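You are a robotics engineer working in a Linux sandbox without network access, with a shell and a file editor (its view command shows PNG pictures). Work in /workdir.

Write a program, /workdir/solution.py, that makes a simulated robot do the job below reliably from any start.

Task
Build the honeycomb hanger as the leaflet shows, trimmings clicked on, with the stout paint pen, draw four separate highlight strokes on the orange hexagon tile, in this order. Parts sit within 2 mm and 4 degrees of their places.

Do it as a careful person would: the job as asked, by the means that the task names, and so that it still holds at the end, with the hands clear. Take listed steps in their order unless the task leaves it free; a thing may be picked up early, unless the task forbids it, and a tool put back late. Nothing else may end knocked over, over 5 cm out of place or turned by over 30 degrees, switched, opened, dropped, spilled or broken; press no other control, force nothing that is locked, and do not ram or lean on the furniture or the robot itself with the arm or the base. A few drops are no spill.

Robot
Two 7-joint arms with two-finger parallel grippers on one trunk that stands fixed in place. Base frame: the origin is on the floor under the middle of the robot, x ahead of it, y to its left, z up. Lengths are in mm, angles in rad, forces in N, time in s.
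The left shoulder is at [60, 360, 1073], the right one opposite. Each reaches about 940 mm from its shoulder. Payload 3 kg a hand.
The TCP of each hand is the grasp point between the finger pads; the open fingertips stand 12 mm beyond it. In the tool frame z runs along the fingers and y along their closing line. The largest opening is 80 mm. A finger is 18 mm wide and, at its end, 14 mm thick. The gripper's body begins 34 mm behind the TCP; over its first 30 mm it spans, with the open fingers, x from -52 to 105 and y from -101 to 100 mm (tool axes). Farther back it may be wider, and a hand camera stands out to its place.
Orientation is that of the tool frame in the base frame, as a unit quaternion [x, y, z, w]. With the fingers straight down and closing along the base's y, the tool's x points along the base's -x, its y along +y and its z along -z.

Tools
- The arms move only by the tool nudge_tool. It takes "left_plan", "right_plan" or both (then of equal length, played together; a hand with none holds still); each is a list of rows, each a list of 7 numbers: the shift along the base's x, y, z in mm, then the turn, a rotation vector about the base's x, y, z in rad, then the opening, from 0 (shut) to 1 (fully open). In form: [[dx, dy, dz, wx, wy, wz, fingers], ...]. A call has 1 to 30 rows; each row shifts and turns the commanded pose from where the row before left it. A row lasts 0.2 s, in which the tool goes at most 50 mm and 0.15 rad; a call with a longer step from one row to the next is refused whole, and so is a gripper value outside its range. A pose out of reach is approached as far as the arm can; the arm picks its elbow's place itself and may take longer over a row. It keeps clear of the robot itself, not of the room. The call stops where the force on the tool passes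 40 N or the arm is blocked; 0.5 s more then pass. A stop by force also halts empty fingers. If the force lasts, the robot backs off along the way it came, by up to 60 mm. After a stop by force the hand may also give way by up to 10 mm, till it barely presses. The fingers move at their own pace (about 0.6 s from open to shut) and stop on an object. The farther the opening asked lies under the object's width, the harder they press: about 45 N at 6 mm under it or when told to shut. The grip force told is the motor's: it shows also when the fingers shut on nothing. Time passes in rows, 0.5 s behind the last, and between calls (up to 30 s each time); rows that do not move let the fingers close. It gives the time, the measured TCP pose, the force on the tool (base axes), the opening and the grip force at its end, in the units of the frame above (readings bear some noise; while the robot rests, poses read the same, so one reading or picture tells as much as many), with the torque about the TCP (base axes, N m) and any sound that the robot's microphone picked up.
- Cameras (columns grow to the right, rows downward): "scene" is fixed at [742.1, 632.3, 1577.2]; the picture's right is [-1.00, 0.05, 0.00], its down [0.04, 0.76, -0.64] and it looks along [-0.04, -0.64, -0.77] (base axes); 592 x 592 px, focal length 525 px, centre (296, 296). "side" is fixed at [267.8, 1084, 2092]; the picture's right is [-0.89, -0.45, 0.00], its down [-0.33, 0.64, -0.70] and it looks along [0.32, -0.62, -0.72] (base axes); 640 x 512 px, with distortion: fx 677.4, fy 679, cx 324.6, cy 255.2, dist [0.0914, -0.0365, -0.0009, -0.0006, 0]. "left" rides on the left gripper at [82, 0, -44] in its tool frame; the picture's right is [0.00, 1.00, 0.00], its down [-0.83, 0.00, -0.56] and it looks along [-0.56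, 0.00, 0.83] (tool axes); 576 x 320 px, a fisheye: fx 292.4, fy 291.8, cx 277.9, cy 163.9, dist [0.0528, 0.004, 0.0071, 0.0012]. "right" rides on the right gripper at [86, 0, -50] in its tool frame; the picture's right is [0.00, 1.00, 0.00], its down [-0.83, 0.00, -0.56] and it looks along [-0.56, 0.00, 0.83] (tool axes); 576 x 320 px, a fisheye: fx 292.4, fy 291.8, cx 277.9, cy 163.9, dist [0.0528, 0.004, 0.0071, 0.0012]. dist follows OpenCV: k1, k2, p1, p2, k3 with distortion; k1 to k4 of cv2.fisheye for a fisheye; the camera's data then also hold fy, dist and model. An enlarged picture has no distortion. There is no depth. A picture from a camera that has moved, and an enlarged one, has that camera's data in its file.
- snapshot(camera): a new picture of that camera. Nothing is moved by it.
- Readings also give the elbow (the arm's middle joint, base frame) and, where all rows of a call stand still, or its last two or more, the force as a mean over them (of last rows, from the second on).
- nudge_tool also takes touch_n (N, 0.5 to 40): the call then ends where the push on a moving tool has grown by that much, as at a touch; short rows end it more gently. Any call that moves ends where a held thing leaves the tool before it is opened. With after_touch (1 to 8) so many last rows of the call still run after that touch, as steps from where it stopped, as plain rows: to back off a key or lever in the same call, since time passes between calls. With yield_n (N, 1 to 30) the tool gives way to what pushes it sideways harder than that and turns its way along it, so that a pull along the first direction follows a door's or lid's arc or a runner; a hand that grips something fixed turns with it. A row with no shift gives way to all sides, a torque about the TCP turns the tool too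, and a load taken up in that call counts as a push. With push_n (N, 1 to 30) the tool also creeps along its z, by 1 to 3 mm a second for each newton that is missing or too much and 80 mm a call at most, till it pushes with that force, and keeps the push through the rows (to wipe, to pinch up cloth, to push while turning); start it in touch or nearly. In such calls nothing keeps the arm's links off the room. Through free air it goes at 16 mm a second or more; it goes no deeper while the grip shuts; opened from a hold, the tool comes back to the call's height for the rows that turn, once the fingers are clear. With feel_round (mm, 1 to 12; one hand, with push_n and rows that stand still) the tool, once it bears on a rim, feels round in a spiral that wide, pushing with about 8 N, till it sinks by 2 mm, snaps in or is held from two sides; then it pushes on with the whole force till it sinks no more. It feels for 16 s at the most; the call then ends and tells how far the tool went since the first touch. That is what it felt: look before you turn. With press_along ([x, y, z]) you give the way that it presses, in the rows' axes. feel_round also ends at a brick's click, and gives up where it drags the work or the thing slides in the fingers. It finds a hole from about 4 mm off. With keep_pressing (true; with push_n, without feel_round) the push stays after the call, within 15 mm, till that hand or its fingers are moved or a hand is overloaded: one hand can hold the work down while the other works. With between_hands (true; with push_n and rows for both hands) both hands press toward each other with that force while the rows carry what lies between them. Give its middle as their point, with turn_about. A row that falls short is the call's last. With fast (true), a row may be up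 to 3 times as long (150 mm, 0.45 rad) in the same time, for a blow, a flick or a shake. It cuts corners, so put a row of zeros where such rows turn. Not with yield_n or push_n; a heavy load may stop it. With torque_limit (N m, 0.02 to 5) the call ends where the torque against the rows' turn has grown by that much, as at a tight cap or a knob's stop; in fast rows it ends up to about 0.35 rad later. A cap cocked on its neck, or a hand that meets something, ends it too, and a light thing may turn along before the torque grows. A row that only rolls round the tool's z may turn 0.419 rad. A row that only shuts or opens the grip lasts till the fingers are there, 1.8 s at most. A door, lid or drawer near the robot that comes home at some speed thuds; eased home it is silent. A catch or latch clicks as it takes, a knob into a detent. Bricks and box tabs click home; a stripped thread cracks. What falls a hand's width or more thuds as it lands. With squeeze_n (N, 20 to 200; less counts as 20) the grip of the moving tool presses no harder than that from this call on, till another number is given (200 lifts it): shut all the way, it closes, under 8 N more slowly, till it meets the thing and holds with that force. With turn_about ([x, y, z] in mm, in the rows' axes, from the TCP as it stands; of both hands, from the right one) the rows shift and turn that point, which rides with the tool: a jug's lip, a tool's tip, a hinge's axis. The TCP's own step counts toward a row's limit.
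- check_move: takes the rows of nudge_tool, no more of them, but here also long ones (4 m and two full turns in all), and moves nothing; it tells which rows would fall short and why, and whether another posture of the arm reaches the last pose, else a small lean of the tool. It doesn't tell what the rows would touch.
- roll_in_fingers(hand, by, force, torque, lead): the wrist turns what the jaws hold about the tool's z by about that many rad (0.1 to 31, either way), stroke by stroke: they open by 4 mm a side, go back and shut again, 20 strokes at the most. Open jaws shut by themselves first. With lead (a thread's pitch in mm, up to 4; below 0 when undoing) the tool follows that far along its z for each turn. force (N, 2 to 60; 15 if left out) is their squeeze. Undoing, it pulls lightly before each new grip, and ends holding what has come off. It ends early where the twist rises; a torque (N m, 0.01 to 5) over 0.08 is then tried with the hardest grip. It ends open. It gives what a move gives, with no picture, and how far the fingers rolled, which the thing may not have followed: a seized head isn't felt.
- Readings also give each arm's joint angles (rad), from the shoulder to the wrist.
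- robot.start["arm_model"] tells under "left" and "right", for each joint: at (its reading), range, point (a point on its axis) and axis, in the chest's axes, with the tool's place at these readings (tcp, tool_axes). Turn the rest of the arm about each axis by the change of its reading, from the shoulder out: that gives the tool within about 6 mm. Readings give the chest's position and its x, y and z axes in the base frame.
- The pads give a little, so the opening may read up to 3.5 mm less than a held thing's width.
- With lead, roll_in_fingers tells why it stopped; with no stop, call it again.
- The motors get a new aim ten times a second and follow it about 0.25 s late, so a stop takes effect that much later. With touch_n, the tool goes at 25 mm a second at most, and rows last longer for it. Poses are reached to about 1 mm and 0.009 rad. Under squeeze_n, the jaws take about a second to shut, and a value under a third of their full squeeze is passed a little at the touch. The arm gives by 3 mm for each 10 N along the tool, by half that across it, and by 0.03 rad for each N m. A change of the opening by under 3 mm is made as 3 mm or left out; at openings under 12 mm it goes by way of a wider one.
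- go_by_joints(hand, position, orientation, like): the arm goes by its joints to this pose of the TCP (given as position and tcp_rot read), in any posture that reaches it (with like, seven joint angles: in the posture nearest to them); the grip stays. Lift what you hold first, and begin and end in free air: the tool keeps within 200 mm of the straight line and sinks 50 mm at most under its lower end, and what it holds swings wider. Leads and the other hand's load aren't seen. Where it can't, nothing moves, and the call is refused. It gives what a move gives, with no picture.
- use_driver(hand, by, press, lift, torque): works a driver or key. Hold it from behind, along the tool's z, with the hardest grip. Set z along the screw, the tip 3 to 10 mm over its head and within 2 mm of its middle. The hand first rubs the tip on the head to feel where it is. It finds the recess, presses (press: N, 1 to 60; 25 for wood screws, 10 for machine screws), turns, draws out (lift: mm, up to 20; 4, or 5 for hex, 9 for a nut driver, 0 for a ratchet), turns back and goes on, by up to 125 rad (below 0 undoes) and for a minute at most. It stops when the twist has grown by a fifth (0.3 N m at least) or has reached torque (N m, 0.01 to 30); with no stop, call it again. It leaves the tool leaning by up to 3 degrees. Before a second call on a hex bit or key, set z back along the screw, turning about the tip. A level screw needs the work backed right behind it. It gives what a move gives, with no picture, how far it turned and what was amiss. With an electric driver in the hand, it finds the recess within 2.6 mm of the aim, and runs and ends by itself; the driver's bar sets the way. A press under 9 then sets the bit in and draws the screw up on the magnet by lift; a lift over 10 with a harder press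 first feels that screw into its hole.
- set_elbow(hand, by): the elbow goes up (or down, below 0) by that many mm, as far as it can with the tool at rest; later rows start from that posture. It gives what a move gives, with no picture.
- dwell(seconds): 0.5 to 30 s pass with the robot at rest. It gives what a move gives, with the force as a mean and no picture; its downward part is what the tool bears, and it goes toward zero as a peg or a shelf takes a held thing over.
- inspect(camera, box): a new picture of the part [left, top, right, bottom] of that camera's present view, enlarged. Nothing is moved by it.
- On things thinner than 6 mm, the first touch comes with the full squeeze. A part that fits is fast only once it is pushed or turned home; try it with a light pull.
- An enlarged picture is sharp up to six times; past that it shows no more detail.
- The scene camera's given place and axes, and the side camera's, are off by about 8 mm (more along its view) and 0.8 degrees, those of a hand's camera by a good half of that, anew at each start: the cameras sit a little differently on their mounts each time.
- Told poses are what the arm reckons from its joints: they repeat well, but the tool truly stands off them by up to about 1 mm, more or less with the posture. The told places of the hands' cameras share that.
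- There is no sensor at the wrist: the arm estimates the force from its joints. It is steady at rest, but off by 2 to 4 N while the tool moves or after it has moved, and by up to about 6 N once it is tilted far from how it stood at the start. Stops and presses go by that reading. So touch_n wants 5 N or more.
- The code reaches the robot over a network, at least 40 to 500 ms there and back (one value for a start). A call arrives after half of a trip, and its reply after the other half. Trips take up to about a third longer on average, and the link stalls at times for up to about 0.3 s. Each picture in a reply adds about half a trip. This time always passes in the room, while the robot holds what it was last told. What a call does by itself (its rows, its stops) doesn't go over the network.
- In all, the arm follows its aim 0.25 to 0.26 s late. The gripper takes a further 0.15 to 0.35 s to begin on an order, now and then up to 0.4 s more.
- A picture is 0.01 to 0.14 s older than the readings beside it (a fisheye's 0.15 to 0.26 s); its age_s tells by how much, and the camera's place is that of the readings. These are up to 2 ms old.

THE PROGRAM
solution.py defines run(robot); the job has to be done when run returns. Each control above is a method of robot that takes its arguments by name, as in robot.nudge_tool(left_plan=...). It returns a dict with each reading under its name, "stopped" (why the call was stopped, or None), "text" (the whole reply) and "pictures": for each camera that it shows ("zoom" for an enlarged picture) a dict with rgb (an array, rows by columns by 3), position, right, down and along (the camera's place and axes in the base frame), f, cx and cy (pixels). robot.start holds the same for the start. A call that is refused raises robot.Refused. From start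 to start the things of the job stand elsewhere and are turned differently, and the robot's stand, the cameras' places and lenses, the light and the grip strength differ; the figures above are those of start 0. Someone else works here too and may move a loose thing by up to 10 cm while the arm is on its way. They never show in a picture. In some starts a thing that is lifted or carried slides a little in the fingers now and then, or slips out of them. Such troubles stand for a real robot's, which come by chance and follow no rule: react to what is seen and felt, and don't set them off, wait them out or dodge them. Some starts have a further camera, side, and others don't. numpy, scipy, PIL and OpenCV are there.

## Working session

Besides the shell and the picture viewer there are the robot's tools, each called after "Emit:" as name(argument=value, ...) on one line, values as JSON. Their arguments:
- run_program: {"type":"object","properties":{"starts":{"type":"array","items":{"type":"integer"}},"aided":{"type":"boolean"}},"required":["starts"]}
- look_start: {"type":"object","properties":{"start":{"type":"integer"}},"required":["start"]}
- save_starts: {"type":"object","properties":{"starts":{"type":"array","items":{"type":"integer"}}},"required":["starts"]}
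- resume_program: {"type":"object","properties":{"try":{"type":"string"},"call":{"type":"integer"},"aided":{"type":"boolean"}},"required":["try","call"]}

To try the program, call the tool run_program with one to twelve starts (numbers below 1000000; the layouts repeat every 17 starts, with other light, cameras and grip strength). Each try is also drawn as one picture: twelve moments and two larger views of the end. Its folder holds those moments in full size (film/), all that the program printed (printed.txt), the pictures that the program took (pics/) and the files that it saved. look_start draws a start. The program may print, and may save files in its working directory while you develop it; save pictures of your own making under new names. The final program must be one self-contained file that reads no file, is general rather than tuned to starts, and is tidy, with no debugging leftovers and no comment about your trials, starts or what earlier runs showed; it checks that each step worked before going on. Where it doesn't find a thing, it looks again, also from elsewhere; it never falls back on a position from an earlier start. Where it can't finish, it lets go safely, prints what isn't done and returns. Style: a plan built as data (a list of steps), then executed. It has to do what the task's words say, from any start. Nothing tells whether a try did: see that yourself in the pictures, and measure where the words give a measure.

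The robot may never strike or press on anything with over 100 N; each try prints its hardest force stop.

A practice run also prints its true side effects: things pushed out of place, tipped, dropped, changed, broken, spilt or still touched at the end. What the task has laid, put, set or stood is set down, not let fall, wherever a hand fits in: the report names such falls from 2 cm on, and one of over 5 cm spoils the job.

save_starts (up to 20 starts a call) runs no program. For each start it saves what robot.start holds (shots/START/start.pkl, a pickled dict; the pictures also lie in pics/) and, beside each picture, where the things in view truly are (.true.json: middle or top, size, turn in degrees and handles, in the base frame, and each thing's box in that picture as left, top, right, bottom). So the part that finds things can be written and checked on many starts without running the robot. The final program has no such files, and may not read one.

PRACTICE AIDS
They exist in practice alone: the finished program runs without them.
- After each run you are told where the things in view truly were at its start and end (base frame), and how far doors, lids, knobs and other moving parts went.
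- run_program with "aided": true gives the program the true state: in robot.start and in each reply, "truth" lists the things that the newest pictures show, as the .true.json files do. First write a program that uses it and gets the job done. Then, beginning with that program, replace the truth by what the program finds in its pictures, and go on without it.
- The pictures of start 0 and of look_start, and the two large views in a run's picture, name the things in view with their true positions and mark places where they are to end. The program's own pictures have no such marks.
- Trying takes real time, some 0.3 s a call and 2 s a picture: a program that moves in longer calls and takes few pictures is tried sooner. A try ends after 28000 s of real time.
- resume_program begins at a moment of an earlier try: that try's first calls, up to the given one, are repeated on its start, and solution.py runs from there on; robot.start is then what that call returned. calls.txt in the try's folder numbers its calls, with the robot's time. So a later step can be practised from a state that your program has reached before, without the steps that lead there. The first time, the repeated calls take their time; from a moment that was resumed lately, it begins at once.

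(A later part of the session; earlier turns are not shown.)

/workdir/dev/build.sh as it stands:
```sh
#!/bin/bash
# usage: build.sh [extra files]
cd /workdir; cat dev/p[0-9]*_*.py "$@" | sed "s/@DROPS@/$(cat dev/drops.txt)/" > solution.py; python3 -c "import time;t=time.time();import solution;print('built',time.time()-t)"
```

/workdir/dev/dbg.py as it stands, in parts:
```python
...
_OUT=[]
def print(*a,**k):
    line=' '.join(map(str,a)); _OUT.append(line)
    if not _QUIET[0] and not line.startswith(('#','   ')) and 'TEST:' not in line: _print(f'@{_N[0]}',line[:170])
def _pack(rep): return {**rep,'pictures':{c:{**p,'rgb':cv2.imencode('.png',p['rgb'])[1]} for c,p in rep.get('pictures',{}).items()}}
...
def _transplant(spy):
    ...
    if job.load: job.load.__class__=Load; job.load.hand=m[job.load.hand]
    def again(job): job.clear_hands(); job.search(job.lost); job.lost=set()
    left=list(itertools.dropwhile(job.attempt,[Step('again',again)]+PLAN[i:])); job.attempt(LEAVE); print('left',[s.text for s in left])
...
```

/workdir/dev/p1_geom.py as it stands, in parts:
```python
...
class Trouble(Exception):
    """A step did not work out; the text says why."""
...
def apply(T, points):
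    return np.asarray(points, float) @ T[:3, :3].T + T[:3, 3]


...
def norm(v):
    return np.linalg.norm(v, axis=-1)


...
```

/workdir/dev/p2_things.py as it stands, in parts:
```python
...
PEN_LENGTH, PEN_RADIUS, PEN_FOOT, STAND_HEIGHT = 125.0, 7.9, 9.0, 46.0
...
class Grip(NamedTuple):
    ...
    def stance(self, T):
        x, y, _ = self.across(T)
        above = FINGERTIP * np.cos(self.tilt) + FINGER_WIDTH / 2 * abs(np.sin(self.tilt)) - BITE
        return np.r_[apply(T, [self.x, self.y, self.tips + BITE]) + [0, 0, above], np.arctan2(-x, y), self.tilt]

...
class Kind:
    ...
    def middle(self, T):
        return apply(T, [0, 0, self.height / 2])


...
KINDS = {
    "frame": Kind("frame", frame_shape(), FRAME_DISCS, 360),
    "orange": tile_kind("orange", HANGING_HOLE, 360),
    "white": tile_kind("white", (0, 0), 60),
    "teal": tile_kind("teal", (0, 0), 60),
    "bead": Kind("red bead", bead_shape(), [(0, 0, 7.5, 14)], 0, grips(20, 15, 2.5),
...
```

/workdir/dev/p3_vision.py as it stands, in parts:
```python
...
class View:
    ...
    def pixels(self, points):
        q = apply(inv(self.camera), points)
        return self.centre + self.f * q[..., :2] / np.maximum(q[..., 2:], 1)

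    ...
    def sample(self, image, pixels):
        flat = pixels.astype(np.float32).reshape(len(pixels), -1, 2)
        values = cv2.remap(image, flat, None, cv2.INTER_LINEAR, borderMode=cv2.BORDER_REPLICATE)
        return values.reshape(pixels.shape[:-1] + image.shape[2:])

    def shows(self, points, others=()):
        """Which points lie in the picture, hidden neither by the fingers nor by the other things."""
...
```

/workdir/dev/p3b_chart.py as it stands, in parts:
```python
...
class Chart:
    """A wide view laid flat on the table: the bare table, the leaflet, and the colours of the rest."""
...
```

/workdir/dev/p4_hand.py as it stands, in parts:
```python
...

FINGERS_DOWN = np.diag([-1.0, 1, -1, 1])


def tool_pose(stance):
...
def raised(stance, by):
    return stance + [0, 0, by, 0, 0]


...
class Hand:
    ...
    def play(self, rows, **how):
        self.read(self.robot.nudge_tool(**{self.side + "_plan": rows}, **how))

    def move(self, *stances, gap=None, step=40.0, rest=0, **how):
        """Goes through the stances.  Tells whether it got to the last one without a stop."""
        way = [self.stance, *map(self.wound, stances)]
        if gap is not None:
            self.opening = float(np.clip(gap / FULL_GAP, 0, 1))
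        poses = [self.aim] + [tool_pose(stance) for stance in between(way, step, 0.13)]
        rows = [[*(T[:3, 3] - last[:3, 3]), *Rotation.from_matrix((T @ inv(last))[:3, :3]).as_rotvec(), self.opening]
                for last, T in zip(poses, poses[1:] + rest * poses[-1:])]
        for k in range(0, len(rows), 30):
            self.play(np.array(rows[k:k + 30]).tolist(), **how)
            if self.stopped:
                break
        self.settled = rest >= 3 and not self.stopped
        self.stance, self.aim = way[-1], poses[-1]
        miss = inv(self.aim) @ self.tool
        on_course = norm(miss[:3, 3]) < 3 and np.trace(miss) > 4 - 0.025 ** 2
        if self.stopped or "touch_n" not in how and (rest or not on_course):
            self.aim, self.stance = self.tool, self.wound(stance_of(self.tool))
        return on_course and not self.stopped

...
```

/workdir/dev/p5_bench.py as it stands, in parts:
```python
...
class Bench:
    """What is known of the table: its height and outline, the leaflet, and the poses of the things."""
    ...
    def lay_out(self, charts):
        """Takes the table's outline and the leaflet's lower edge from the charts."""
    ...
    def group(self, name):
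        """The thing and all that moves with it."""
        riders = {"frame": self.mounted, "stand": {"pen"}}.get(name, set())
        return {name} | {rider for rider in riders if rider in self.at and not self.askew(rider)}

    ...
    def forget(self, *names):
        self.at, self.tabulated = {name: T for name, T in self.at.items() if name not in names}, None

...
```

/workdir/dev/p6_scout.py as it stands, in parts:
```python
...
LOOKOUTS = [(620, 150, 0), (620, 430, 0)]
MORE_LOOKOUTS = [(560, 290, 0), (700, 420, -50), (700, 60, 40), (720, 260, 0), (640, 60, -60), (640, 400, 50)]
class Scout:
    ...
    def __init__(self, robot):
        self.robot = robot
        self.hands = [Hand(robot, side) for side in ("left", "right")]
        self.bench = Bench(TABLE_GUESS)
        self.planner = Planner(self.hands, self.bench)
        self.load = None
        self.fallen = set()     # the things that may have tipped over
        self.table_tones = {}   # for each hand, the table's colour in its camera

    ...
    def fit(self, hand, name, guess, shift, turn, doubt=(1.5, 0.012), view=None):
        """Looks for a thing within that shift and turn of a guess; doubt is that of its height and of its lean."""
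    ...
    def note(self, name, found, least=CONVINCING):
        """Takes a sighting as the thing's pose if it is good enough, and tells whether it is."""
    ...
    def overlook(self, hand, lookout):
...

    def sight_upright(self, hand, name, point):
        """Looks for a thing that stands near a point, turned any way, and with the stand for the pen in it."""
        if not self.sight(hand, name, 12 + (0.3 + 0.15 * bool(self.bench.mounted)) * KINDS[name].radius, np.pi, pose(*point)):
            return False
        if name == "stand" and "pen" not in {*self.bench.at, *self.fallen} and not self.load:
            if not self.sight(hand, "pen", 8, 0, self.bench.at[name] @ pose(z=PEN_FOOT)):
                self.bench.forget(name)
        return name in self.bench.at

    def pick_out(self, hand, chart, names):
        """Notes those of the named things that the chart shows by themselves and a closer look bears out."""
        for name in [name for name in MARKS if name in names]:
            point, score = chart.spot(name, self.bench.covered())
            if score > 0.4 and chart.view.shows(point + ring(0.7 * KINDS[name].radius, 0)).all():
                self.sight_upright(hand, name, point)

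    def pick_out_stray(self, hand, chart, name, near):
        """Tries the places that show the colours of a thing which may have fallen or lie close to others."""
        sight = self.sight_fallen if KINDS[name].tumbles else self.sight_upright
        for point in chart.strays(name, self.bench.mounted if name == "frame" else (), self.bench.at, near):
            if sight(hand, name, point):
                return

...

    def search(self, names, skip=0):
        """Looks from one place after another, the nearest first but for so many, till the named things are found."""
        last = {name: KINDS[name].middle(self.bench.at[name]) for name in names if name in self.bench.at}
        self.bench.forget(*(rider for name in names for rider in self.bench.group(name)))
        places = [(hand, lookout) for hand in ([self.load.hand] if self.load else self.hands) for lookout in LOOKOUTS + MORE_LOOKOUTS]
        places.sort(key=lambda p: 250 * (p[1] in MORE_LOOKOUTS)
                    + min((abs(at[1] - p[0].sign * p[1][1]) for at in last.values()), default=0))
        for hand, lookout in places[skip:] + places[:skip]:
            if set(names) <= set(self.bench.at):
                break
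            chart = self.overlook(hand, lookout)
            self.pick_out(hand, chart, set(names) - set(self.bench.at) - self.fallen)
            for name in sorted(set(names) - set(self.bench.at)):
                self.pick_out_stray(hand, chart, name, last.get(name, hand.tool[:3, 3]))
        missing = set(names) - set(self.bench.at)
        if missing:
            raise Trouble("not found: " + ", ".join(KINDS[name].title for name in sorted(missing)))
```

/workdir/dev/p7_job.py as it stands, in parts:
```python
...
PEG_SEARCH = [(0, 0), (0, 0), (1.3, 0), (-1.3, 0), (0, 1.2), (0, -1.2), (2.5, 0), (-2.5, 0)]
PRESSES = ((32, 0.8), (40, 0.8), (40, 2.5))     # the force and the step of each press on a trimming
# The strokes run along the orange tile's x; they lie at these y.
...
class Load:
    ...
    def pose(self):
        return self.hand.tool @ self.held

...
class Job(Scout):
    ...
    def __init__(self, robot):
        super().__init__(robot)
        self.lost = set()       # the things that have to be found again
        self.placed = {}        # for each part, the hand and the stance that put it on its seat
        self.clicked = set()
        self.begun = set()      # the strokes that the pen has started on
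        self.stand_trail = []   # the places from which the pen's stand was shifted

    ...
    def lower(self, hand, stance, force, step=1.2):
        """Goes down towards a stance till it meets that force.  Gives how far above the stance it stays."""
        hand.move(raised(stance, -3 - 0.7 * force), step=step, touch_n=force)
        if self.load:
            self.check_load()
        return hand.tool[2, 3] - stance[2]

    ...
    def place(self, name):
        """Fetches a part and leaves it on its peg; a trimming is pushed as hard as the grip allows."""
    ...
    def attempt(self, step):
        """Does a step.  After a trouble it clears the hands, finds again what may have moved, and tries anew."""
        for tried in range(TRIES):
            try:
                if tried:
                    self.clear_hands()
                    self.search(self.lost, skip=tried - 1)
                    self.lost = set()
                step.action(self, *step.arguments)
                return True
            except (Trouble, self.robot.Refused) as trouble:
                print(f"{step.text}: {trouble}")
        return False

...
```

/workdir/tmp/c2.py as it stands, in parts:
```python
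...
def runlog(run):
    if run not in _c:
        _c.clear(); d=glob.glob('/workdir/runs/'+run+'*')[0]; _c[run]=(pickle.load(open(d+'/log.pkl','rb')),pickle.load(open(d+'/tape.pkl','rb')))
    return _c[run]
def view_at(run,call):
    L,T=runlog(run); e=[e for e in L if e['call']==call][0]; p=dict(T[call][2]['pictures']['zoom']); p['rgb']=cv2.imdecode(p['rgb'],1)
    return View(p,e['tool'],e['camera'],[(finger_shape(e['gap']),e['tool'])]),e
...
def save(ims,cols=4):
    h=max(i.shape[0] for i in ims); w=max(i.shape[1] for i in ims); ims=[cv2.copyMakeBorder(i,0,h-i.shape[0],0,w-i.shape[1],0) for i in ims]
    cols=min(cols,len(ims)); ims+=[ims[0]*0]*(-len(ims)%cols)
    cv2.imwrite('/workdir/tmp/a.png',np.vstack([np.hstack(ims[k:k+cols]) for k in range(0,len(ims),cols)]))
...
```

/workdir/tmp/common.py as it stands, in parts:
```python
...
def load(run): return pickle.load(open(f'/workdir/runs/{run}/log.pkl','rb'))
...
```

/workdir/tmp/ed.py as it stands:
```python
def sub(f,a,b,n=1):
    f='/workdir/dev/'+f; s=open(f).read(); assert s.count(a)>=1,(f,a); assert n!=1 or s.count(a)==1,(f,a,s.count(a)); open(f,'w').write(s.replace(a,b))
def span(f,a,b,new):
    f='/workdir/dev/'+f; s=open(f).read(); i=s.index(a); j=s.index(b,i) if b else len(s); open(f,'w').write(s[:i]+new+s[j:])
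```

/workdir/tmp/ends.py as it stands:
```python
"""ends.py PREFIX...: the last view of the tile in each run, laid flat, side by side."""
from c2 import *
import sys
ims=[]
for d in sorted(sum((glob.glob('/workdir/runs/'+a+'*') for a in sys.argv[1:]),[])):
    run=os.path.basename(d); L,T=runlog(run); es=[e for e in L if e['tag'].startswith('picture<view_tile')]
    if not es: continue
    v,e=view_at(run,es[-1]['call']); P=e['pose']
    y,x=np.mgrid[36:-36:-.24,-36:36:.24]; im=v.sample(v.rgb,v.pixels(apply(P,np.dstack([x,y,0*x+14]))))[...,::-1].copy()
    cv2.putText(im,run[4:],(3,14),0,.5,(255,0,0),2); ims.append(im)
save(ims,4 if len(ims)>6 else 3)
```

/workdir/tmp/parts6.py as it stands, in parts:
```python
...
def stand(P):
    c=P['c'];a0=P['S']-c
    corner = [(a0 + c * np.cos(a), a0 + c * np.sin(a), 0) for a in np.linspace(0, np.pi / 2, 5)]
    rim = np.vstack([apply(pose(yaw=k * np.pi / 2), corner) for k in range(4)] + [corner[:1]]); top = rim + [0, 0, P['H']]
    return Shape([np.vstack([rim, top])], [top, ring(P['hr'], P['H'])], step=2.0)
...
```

```bash
cd /workdir/tmp && python3 - <<'EOF'
from ed import *
f='p6_scout.py'
sub(f,'''        self.fallen = set()     # the things that may have tipped over
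''','''        self.lost = set()       # the things that have to be found again
        self.last_seen = {}     # where each of those was thought to be
        self.fallen = set()     # the things that may have tipped over
''')
span(f,'    def sight_upright(','    def pick_out(','''    def sight_stowed_pen(self, hand):
        """Looks for the pen in its stand."""
        seen = self.note("pen", self.fit(hand, "pen", self.bench.at["stand"] @ pose(z=PEN_FOOT), 8, 0, (1.5, 0.04)))
        if seen:
            self.fallen.discard("pen")
        return seen

    def sight_upright(self, hand, name, point):
        """Looks for a thing that stands near a point, turned any way, and with the stand for the pen in it."""
        shift = 12 + (0.45 if self.bench.mounted else 0.3) * KINDS[name].radius
        if not self.sight(hand, name, shift, np.pi, pose(*point)):
            return False
        if name == "stand" and "pen" not in {*self.bench.at, *self.fallen} and not self.load and not self.sight_stowed_pen(hand):
            self.bench.forget(name)
        return name in self.bench.at

''')
sub(f,'''        sight = self.sight_fallen if KINDS[name].tumbles else self.sight_upright
''','''        if name == "pen" and "stand" in self.bench.at and self.sight_stowed_pen(hand):
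            return
        sight = self.sight_fallen if KINDS[name].tumbles else self.sight_upright
''')
span(f,'    def search(self',None,'''    def search(self, names, skip=0):
        """Looks from one place after another, the nearest first but for so many, till the named things are found."""
        names = set(names)
        self.lost |= names
        self.last_seen.update({name: KINDS[name].middle(self.bench.at[name]) for name in names & set(self.bench.at)})
        self.bench.forget(*(rider for name in names for rider in self.bench.group(name)))
        sides = [self.last_seen[name][1] for name in names & set(self.last_seen)]
        places = sorted(itertools.product([self.load.hand] if self.load else self.hands, LOOKOUTS + MORE_LOOKOUTS),
                        key=lambda place: 250 * (place[1] in MORE_LOOKOUTS)
                        + min((abs(y - place[0].sign * place[1][1]) for y in sides), default=0))
        for hand, lookout in places[skip:] + places[:skip]:
            if names <= set(self.bench.at):
                break
            chart = self.overlook(hand, lookout)
            self.pick_out(hand, chart, names - set(self.bench.at) - self.fallen)
            for name in sorted(names - set(self.bench.at)):
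                self.pick_out_stray(hand, chart, name, self.last_seen.get(name, hand.tool[:3, 3]))
        self.lost -= names & set(self.bench.at)
        if names & self.lost:
            raise Trouble("not found: " + ", ".join(KINDS[name].title for name in sorted(names & self.lost)))
''')
f='p7_job.py'
sub(f,'''        self.lost = set()       # the things that have to be found again
''','')
sub(f,'''                    self.lost = set()
''','')
sub(f,'''        hand.move(raised(stance, -3 - 0.7 * force), step=step, touch_n=force)
''','''        deepest = raised(stance, -3 - 0.7 * force)
        hand.move(deepest, step=max(step, norm(deepest[:3] - hand.stance[:3]) / (MOST_ROWS - 1)), touch_n=force)
''')
sub(f,"PRESSES = ((32, 0.8), (40, 0.8), (40, 2.5))","PRESSES = ((32, 1.0), (40, 1.0), (40, 2.5))")
sub(f,'''            except (Trouble, self.robot.Refused) as trouble:
''','''            except Exception as trouble:    # a refused call or a fit that breaks down is a trouble like the others
''')
f='p4_hand.py'
sub(f,"FINGERS_DOWN = np.diag([-1.0, 1, -1, 1])\n","FINGERS_DOWN = np.diag([-1.0, 1, -1, 1])\nMOST_ROWS = 30\n")
sub(f,"""range(0, len(rows), 30):
            self.play(np.array(rows[k:k + 30]).tolist(), **how)""","""range(0, len(rows), MOST_ROWS):
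            self.play(np.array(rows[k:k + MOST_ROWS]).tolist(), **how)""")
sub('dbg.py',"""    line=' '.join(map(str,a)); _OUT.append(line)
""","""    line=' '.join(map(str,a)); _OUT.append(line); ex=_sys.exc_info()[1]
    if ex is not None and not isinstance(ex,Trouble):
        import traceback; _print('BUG',''.join(traceback.format_exception(ex)[-5:]))
""")
sub('dbg.py',"job.search(job.lost); job.lost=set()","job.search(job.lost)")
EOF
cd ..; grep -n "lost" dev/p7_job.py; echo "035_start59 234 old" > dev/resume.txt; dev/build.sh dev/dbg.py
```

```text
119:        self.lost.add(name)
123:        self.lost.discard(name)
155:        self.lost.add(name)
207:            self.lost.add("frame")
293:                self.lost.add(name)
374:        self.lost.add("pen")
401:                self.lost.add("stand")
435:        self.lost.add(self.load.name)
456:                    self.search(self.lost, skip=tried - 1)
built 0.5726377964019775
```

Emit:
resume_program(try="035_start59", call=234)

```text
start 59: the program ran to its end; ended at 515 s after 67 calls; force stops 0; side effects: none; picture: runs/036_start59/film.png
truly, at the start (base frame, mm): honeycomb frame middle [837.0, -68.0, 753.0], turned -85.0 degrees; teal hexagon tile middle [665.0, -336.0, 747.0], turned -167.0 degrees; orange hexagon tile middle [752.0, 300.0, 747.0], turned -167.0 degrees; white hexagon tile middle [757.0, 184.0, 747.0], turned 153.0 degrees; red bead middle [585.0, 131.0, 747.0], turned 169.0 degrees; small sunflower middle [612.0, -91.0, 747.0], turned 113.0 degrees; gingham bow middle [773.0, -497.0, 748.0], turned -57.0 degrees; resin bee middle [658.0, 18.0, 747.0], turned -129.0 degrees; stout paint pen middle [772.0, -359.0, 811.0], turned -102.0 degrees; pen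 stand middle [771.0, -359.0, 763.0], turned -102.0 degrees
truly, at the end (base frame, mm): honeycomb frame middle [700.0, -17.0, 753.0], turned -85.0 degrees; teal hexagon tile middle [677.0, 40.0, 753.0], turned -145.0 degrees; orange hexagon tile middle [647.0, -22.0, 753.0], turned -85.0 degrees; white hexagon tile middle [686.0, -77.0, 753.0], turned 155.0 degrees; red bead middle [669.0, -20.0, 767.0], turned 163.0 degrees; small sunflower middle [686.0, -77.0, 768.0], turned 130.0 degrees; gingham bow middle [714.0, -16.0, 768.0], turned -86.0 degrees; resin bee middle [676.0, 40.0, 768.0], turned -85.0 degrees; stout paint pen middle [772.0, -359.0, 812.0], turned -85.0 degrees; pen stand middle [771.0, -360.0, 763.0], turned -102.0 degrees
@301 left []
```

Emit:
run_program(starts=[63,64,65,66,67,76])

```text
start 63: the program ran to its end; ended at 601 s after 279 calls; force stops 0; side effects: none; picture: runs/037_start63/film.png
truly, at the start (base frame, mm): honeycomb frame middle [812.0, -81.0, 753.0], turned 14.0 degrees; teal hexagon tile middle [768.0, -273.0, 747.0], turned -173.0 degrees; orange hexagon tile middle [823.0, 304.0, 747.0], turned 94.0 degrees; white hexagon tile middle [805.0, 198.0, 747.0], turned -50.0 degrees; red bead middle [587.0, -93.0, 747.0], turned 28.0 degrees; small sunflower middle [607.0, -159.0, 747.0], turned 164.0 degrees; gingham bow middle [659.0, 147.0, 748.0], turned -93.0 degrees; resin bee middle [610.0, 236.0, 747.0], turned -117.0 degrees; stout paint pen middle [828.0, -373.0, 811.0], turned -55.0 degrees; pen stand middle [827.0, -374.0, 763.0], turned -55.0 degrees
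truly, at the end (base frame, mm): honeycomb frame middle [663.0, 19.0, 753.0], turned 14.0 degrees; teal hexagon tile middle [610.0, -14.0, 753.0], turned 134.0 degrees; orange hexagon tile middle [676.0, -32.0, 753.0], turned 14.0 degrees; white hexagon tile middle [725.0, 15.0, 753.0], turned -46.0 degrees; red bead middle [670.0, -11.0, 767.0], turned 22.0 degrees; small sunflower middle [725.0, 15.0, 768.0], turned 158.0 degrees; gingham bow middle [659.0, 32.0, 768.0], turned 15.0 degrees; resin bee middle [610.0, -14.0, 768.0], turned 14.0 degrees; stout paint pen middle [828.0, -372.0, 812.0], turned -50.0 degrees
@62 lay the white tile into the frame: the left hand did not get there (stopped in row 12 (left hand): the held thing left the tool; the commanded pose is now the measured on
@63 the white tile fell
@279 done

start 64: the program ran to its end; ended at 569 s after 302 calls; force stops 0; side effects: none; picture: runs/037_start64/film.png
truly, at the start (base frame, mm): honeycomb frame middle [742.0, 99.0, 753.0], turned -157.0 degrees; teal hexagon tile middle [884.0, -133.0, 747.0], turned 80.0 degrees; orange hexagon tile middle [772.0, 361.0, 747.0], turned 2.0 degrees; white hexagon tile middle [661.0, 413.0, 747.0], turned -1.0 degrees; red bead middle [665.0, 279.0, 747.0], turned 123.0 degrees; small sunflower middle [673.0, -347.0, 747.0], turned 15.0 degrees; gingham bow middle [733.0, -123.0, 748.0], turned 79.0 degrees; resin bee middle [804.0, 261.0, 747.0], turned -51.0 degrees; stout paint pen middle [764.0, -249.0, 811.0], turned -80.0 degrees; pen stand middle [763.0, -250.0, 763.0], turned -80.0 degrees
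truly, at the end (base frame, mm): honeycomb frame middle [659.0, 3.0, 753.0], turned -157.0 degrees; teal hexagon tile middle [706.0, 44.0, 753.0], turned 83.0 degrees; orange hexagon tile middle [637.0, 52.0, 753.0], turned -157.0 degrees; white hexagon tile middle [597.0, -2.0, 753.0], turned -37.0 degrees; red bead middle [647.0, 32.0, 767.0], turned 136.0 degrees; small sunflower middle [597.0, -2.0, 768.0], turned 22.0 degrees; gingham bow middle [664.0, -9.0, 768.0], turned -156.0 degrees; resin bee middle [706.0, 44.0, 768.0], turned -157.0 degrees; stout paint pen middle [765.0, -249.0, 812.0], turned -85.0 degrees
@129 click the red bead on: the left hand did not get there (stopped in row 10 (left hand): the held thing left the tool; the commanded pose is now the measured one)
@130 the red bead fell
@302 done

start 65: the program ran to its end; ended at 493 s after 271 calls; force stops 0; side effects: none; picture: runs/037_start65/film.png
truly, at the start (base frame, mm): honeycomb frame middle [858.0, 135.0, 753.0], turned 76.0 degrees; teal hexagon tile middle [822.0, -199.0, 747.0], turned 54.0 degrees; orange hexagon tile middle [751.0, 345.0, 747.0], turned 78.0 degrees; white hexagon tile middle [637.0, 324.0, 747.0], turned 19.0 degrees; red bead middle [646.0, 60.0, 747.0], turned 78.0 degrees; small sunflower middle [731.0, -23.0, 747.0], turned 178.0 degrees; gingham bow middle [675.0, -238.0, 748.0], turned 54.0 degrees; resin bee middle [666.0, 236.0, 747.0], turned 111.0 degrees; stout paint pen middle [681.0, -350.0, 811.0], turned -114.0 degrees; pen stand middle [679.0, -351.0, 763.0], turned -114.0 degrees
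truly, at the end (base frame, mm): honeycomb frame middle [708.0, 101.0, 753.0], turned 77.0 degrees; teal hexagon tile middle [714.0, 40.0, 753.0], turned 77.0 degrees; orange hexagon tile middle [760.0, 90.0, 753.0], turned 77.0 degrees; white hexagon tile middle [740.0, 155.0, 753.0], turned 17.0 degrees; red bead middle [739.0, 94.0, 767.0], turned 75.0 degrees; small sunflower middle [740.0, 155.0, 768.0], turned -175.0 degrees; gingham bow middle [695.0, 104.0, 768.0], turned 76.0 degrees; resin bee middle [714.0, 40.0, 768.0], turned 77.0 degrees; stout paint pen middle [680.0, -350.0, 812.0], turned -148.0 degrees; pen stand middle [679.0, -351.0, 763.0], turned -114.0 degrees
@271 done

start 66: the program ran to its end; ended at 462 s after 284 calls; force stops 0; side effects: none; picture: runs/037_start66/film.png
truly, at the start (base frame, mm): honeycomb frame middle [845.0, 22.0, 753.0], turned -165.0 degrees; teal hexagon tile middle [673.0, -330.0, 747.0], turned 112.0 degrees; orange hexagon tile middle [746.0, 240.0, 747.0], turned -3.0 degrees; white hexagon tile middle [671.0, -6.0, 747.0], turned 6.0 degrees; red bead middle [627.0, 168.0, 747.0], turned -12.0 degrees; small sunflower middle [672.0, -143.0, 747.0], turned 103.0 degrees; gingham bow middle [602.0, -102.0, 748.0], turned 101.0 degrees; resin bee middle [853.0, 313.0, 747.0], turned -33.0 degrees; stout paint pen middle [776.0, -299.0, 811.0], turned -101.0 degrees; pen stand middle [775.0, -300.0, 763.0], turned -101.0 degrees
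truly, at the end (base frame, mm): honeycomb frame middle [673.0, -19.0, 753.0], turned -165.0 degrees; teal hexagon tile middle [725.0, 15.0, 753.0], turned 75.0 degrees; orange hexagon tile middle [659.0, 33.0, 753.0], turned -165.0 degrees; white hexagon tile middle [611.0, -15.0, 753.0], turned -45.0 degrees; red bead middle [665.0, 11.0, 767.0], turned -17.0 degrees; small sunflower middle [611.0, -15.0, 768.0], turned 123.0 degrees; gingham bow middle [677.0, -32.0, 768.0], turned -166.0 degrees; resin bee middle [725.0, 15.0, 768.0], turned -163.0 degrees; stout paint pen middle [776.0, -299.0, 812.0], turned -101.0 degrees; pen stand middle [775.0, -300.0, 763.0], turned -101.0 degrees
@284 done

start 67: the program ran to its end; ended at 639 s after 303 calls; force stops 0; side effects: none; picture: runs/037_start67/film.png
truly, at the start (base frame, mm): honeycomb frame middle [771.0, 68.0, 753.0], turned 2.0 degrees; teal hexagon tile middle [784.0, -407.0, 747.0], turned 106.0 degrees; orange hexagon tile middle [820.0, 255.0, 747.0], turned -13.0 degrees; white hexagon tile middle [649.0, 258.0, 747.0], turned -110.0 degrees; red bead middle [743.0, 229.0, 747.0], turned -46.0 degrees; small sunflower middle [738.0, -102.0, 747.0], turned 85.0 degrees; gingham bow middle [896.0, -175.0, 748.0], turned 124.0 degrees; resin bee middle [687.0, -95.0, 747.0], turned 79.0 degrees; stout paint pen middle [707.0, -205.0, 811.0], turned -82.0 degrees
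truly, at the end (base frame, mm): honeycomb frame middle [665.0, 39.0, 753.0], turned 3.0 degrees; teal hexagon tile middle [607.0, 18.0, 753.0], turned 123.0 degrees; orange hexagon tile middle [667.0, -14.0, 753.0], turned 3.0 degrees; white hexagon tile middle [725.0, 23.0, 753.0], turned -118.0 degrees; red bead middle [666.0, 8.0, 767.0], turned -42.0 degrees; small sunflower middle [724.0, 23.0, 768.0], turned 111.0 degrees; gingham bow middle [664.0, 53.0, 768.0], turned 3.0 degrees; resin bee middle [607.0, 18.0, 768.0], turned 3.0 degrees; stout paint pen middle [709.0, -205.0, 812.0], turned -67.0 degrees; pen stand middle [709.0, -206.0, 763.0], turned -82.0 degrees
@303 done

start 76: the program ran to its end; ended at 452 s after 272 calls; force stops 0; side effects: none; picture: runs/037_start76/film.png
truly, at the start (base frame, mm): honeycomb frame middle [837.0, -68.0, 753.0], turned -85.0 degrees; teal hexagon tile middle [665.0, -336.0, 747.0], turned -167.0 degrees; orange hexagon tile middle [752.0, 301.0, 747.0], turned -167.0 degrees; white hexagon tile middle [757.0, 184.0, 747.0], turned 153.0 degrees; red bead middle [585.0, 132.0, 747.0], turned 169.0 degrees; small sunflower middle [612.0, -90.0, 747.0], turned 113.0 degrees; gingham bow middle [774.0, -496.0, 748.0], turned -57.0 degrees; resin bee middle [658.0, 19.0, 747.0], turned -129.0 degrees; stout paint pen middle [772.0, -358.0, 811.0], turned -102.0 degrees; pen stand middle [771.0, -359.0, 763.0], turned -102.0 degrees
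truly, at the end (base frame, mm): honeycomb frame middle [700.0, -15.0, 753.0], turned -85.0 degrees; teal hexagon tile middle [676.0, 42.0, 753.0], turned -145.0 degrees; orange hexagon tile middle [647.0, -20.0, 753.0], turned -85.0 degrees; white hexagon tile middle [687.0, -76.0, 753.0], turned 155.0 degrees; red bead middle [669.0, -18.0, 767.0], turned 164.0 degrees; small sunflower middle [687.0, -75.0, 768.0], turned 130.0 degrees; gingham bow middle [714.0, -14.0, 768.0], turned -85.0 degrees; resin bee middle [676.0, 42.0, 768.0], turned -85.0 degrees; stout paint pen middle [771.0, -358.0, 812.0], turned -102.0 degrees; pen stand middle [771.0, -359.0, 763.0], turned -102.0 degrees
@272 done
```

```bash
cd /workdir/tmp && python3 ends.py 035_start57 035_start58 036 035_start6 037 && cp a.png b.png && cat > leaf.py <<'EOF'
from c2 import *
ims=[]
for d in sorted(glob.glob('/workdir/runs/03[457]*')):
    run=os.path.basename(d); L,T=runlog(run)
    if run.endswith('76'): continue
    charts=[Chart(view_at(run,e['call'])[0],740) for e in L if e['tag'].startswith('overlook<survey')]
    b=Bench(740); b.lay_out(charts); F,w=b.leaflet
    u,s=np.mgrid[135:-5:-.8,w+5:-w-5:-.8*2*(w+5)/330]; P=apply(F,np.dstack([u*0.62,s,u*.78]))
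    v=max((c.view for c in charts),key=lambda v:v.shows(P[::8,::8].reshape(-1,3)).mean())
    im=cv2.resize(v.sample(v.rgb,v.pixels(P))[...,::-1],(420,200)); cv2.putText(im,run[4:],(3,14),0,.5,(255,0,0),2); ims.append(im)
save(ims,3)
EOF
python3 leaf.py
```

```text
(no output)
```

View /workdir/tmp/b.png

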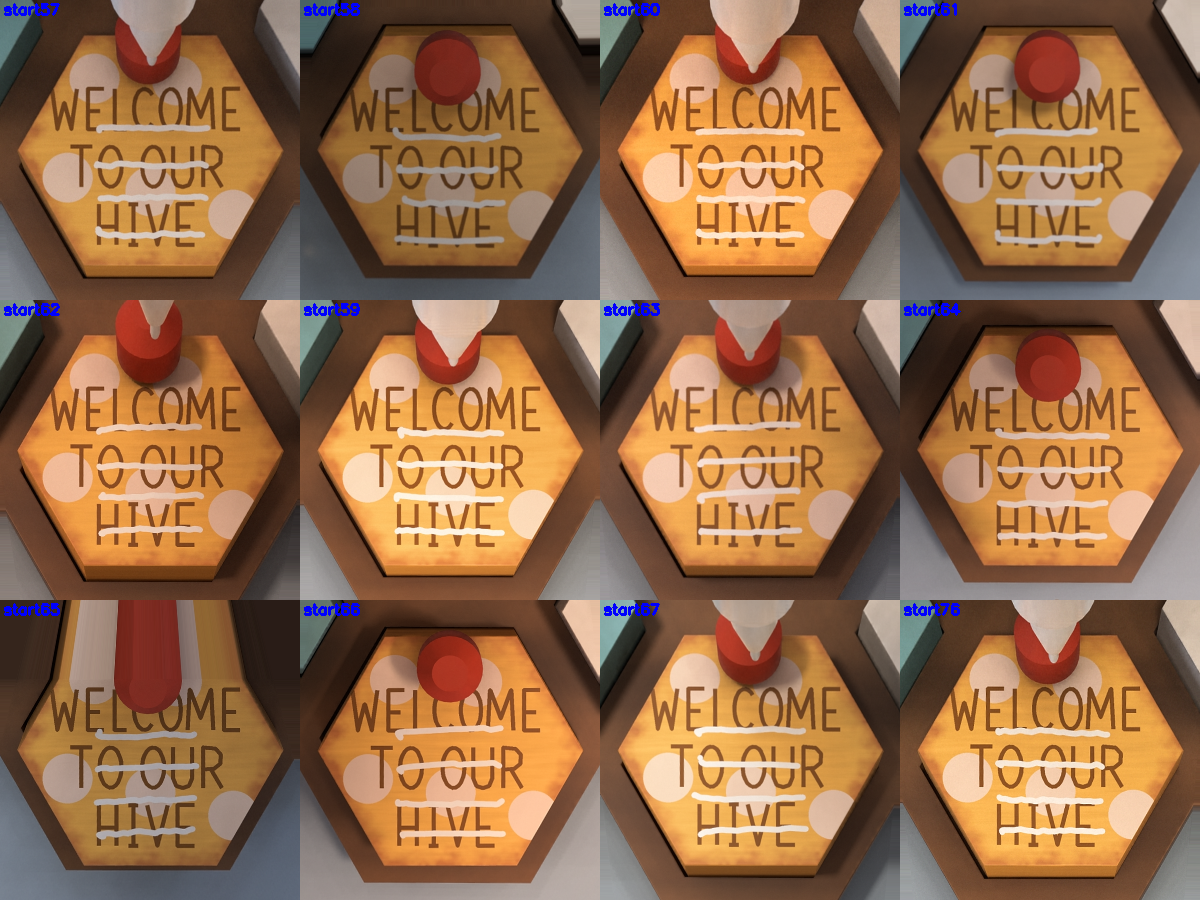

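View /workdir/tmp/a.png

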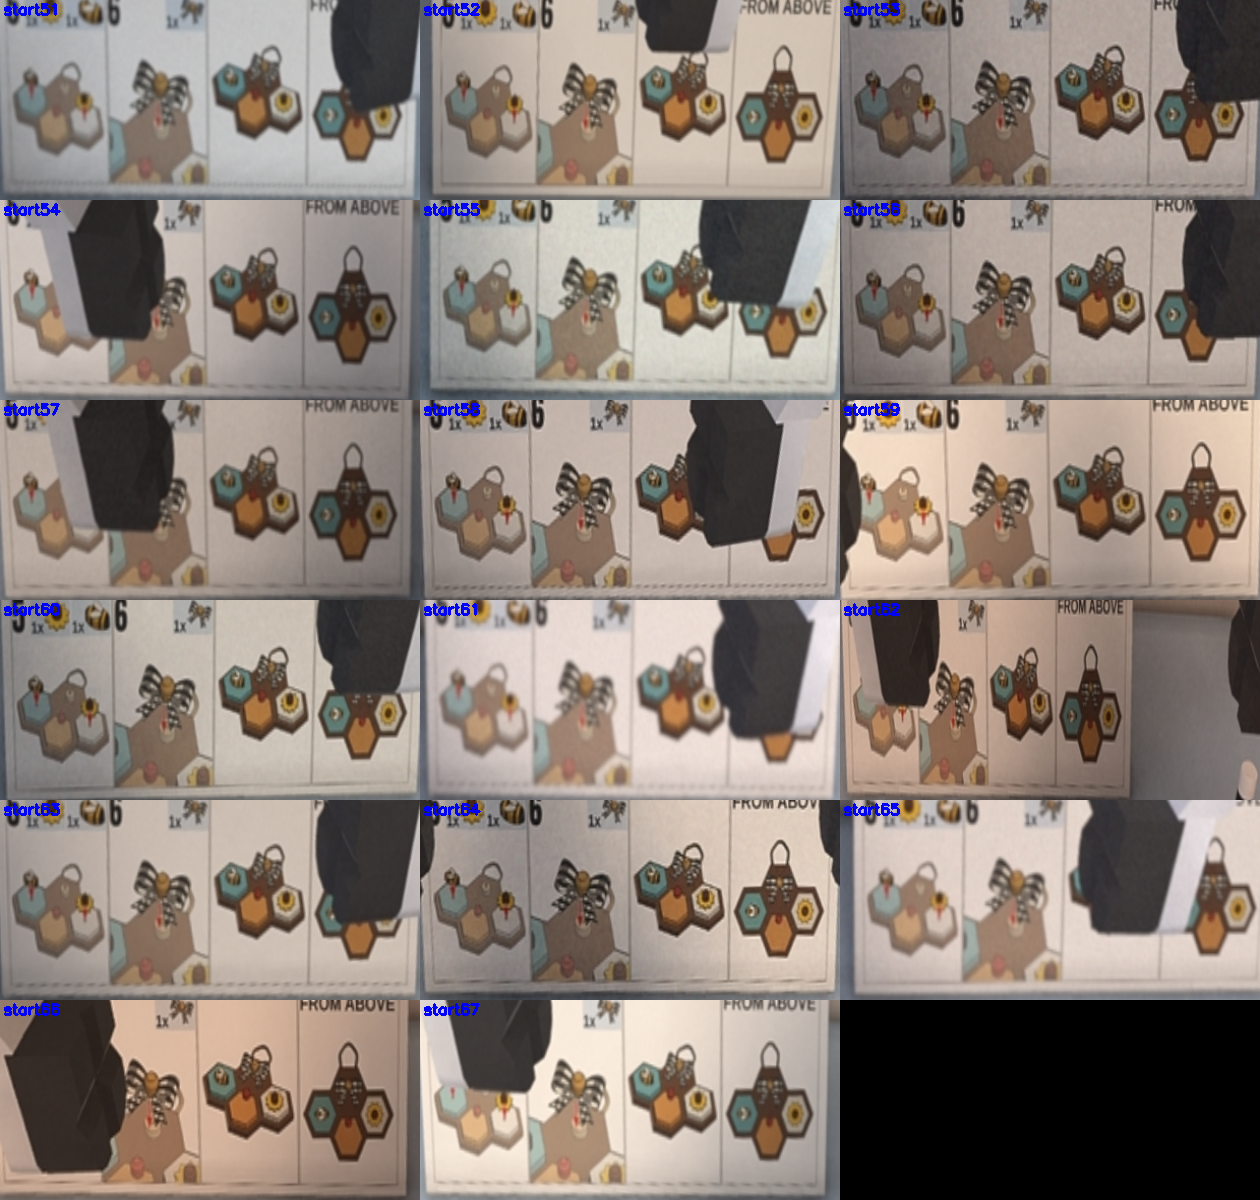

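```bash
cd /workdir; wc -l dev/*.py; cat dev/build.sh; cat dev/drops.txt; cat dev/resume.txt
```

```text
   143 dev/dbg.py
    75 dev/efit.py
    37 dev/lib0.py
   139 dev/p1_geom.py
   233 dev/p2_things.py
   128 dev/p3_vision.py
   146 dev/p3b_chart.py
   190 dev/p4_hand.py
   358 dev/p5_bench.py
   211 dev/p6_scout.py
   496 dev/p7_job.py
    42 dev/x_data.py
    40 dev/x_phys1.py
    12 dev/x_phys2.py
    17 dev/x_survey.py
    40 dev/x_t.py
  2307 total
#!/bin/bash
# usage: build.sh [extra files]
cd /workdir; cat dev/p[0-9]*_*.py "$@" | sed "s/@DROPS@/$(cat dev/drops.txt)/" > solution.py; python3 -c "import time;t=time.time();import solution;print('built',time.time()-t)"

035_start59 234 old
```

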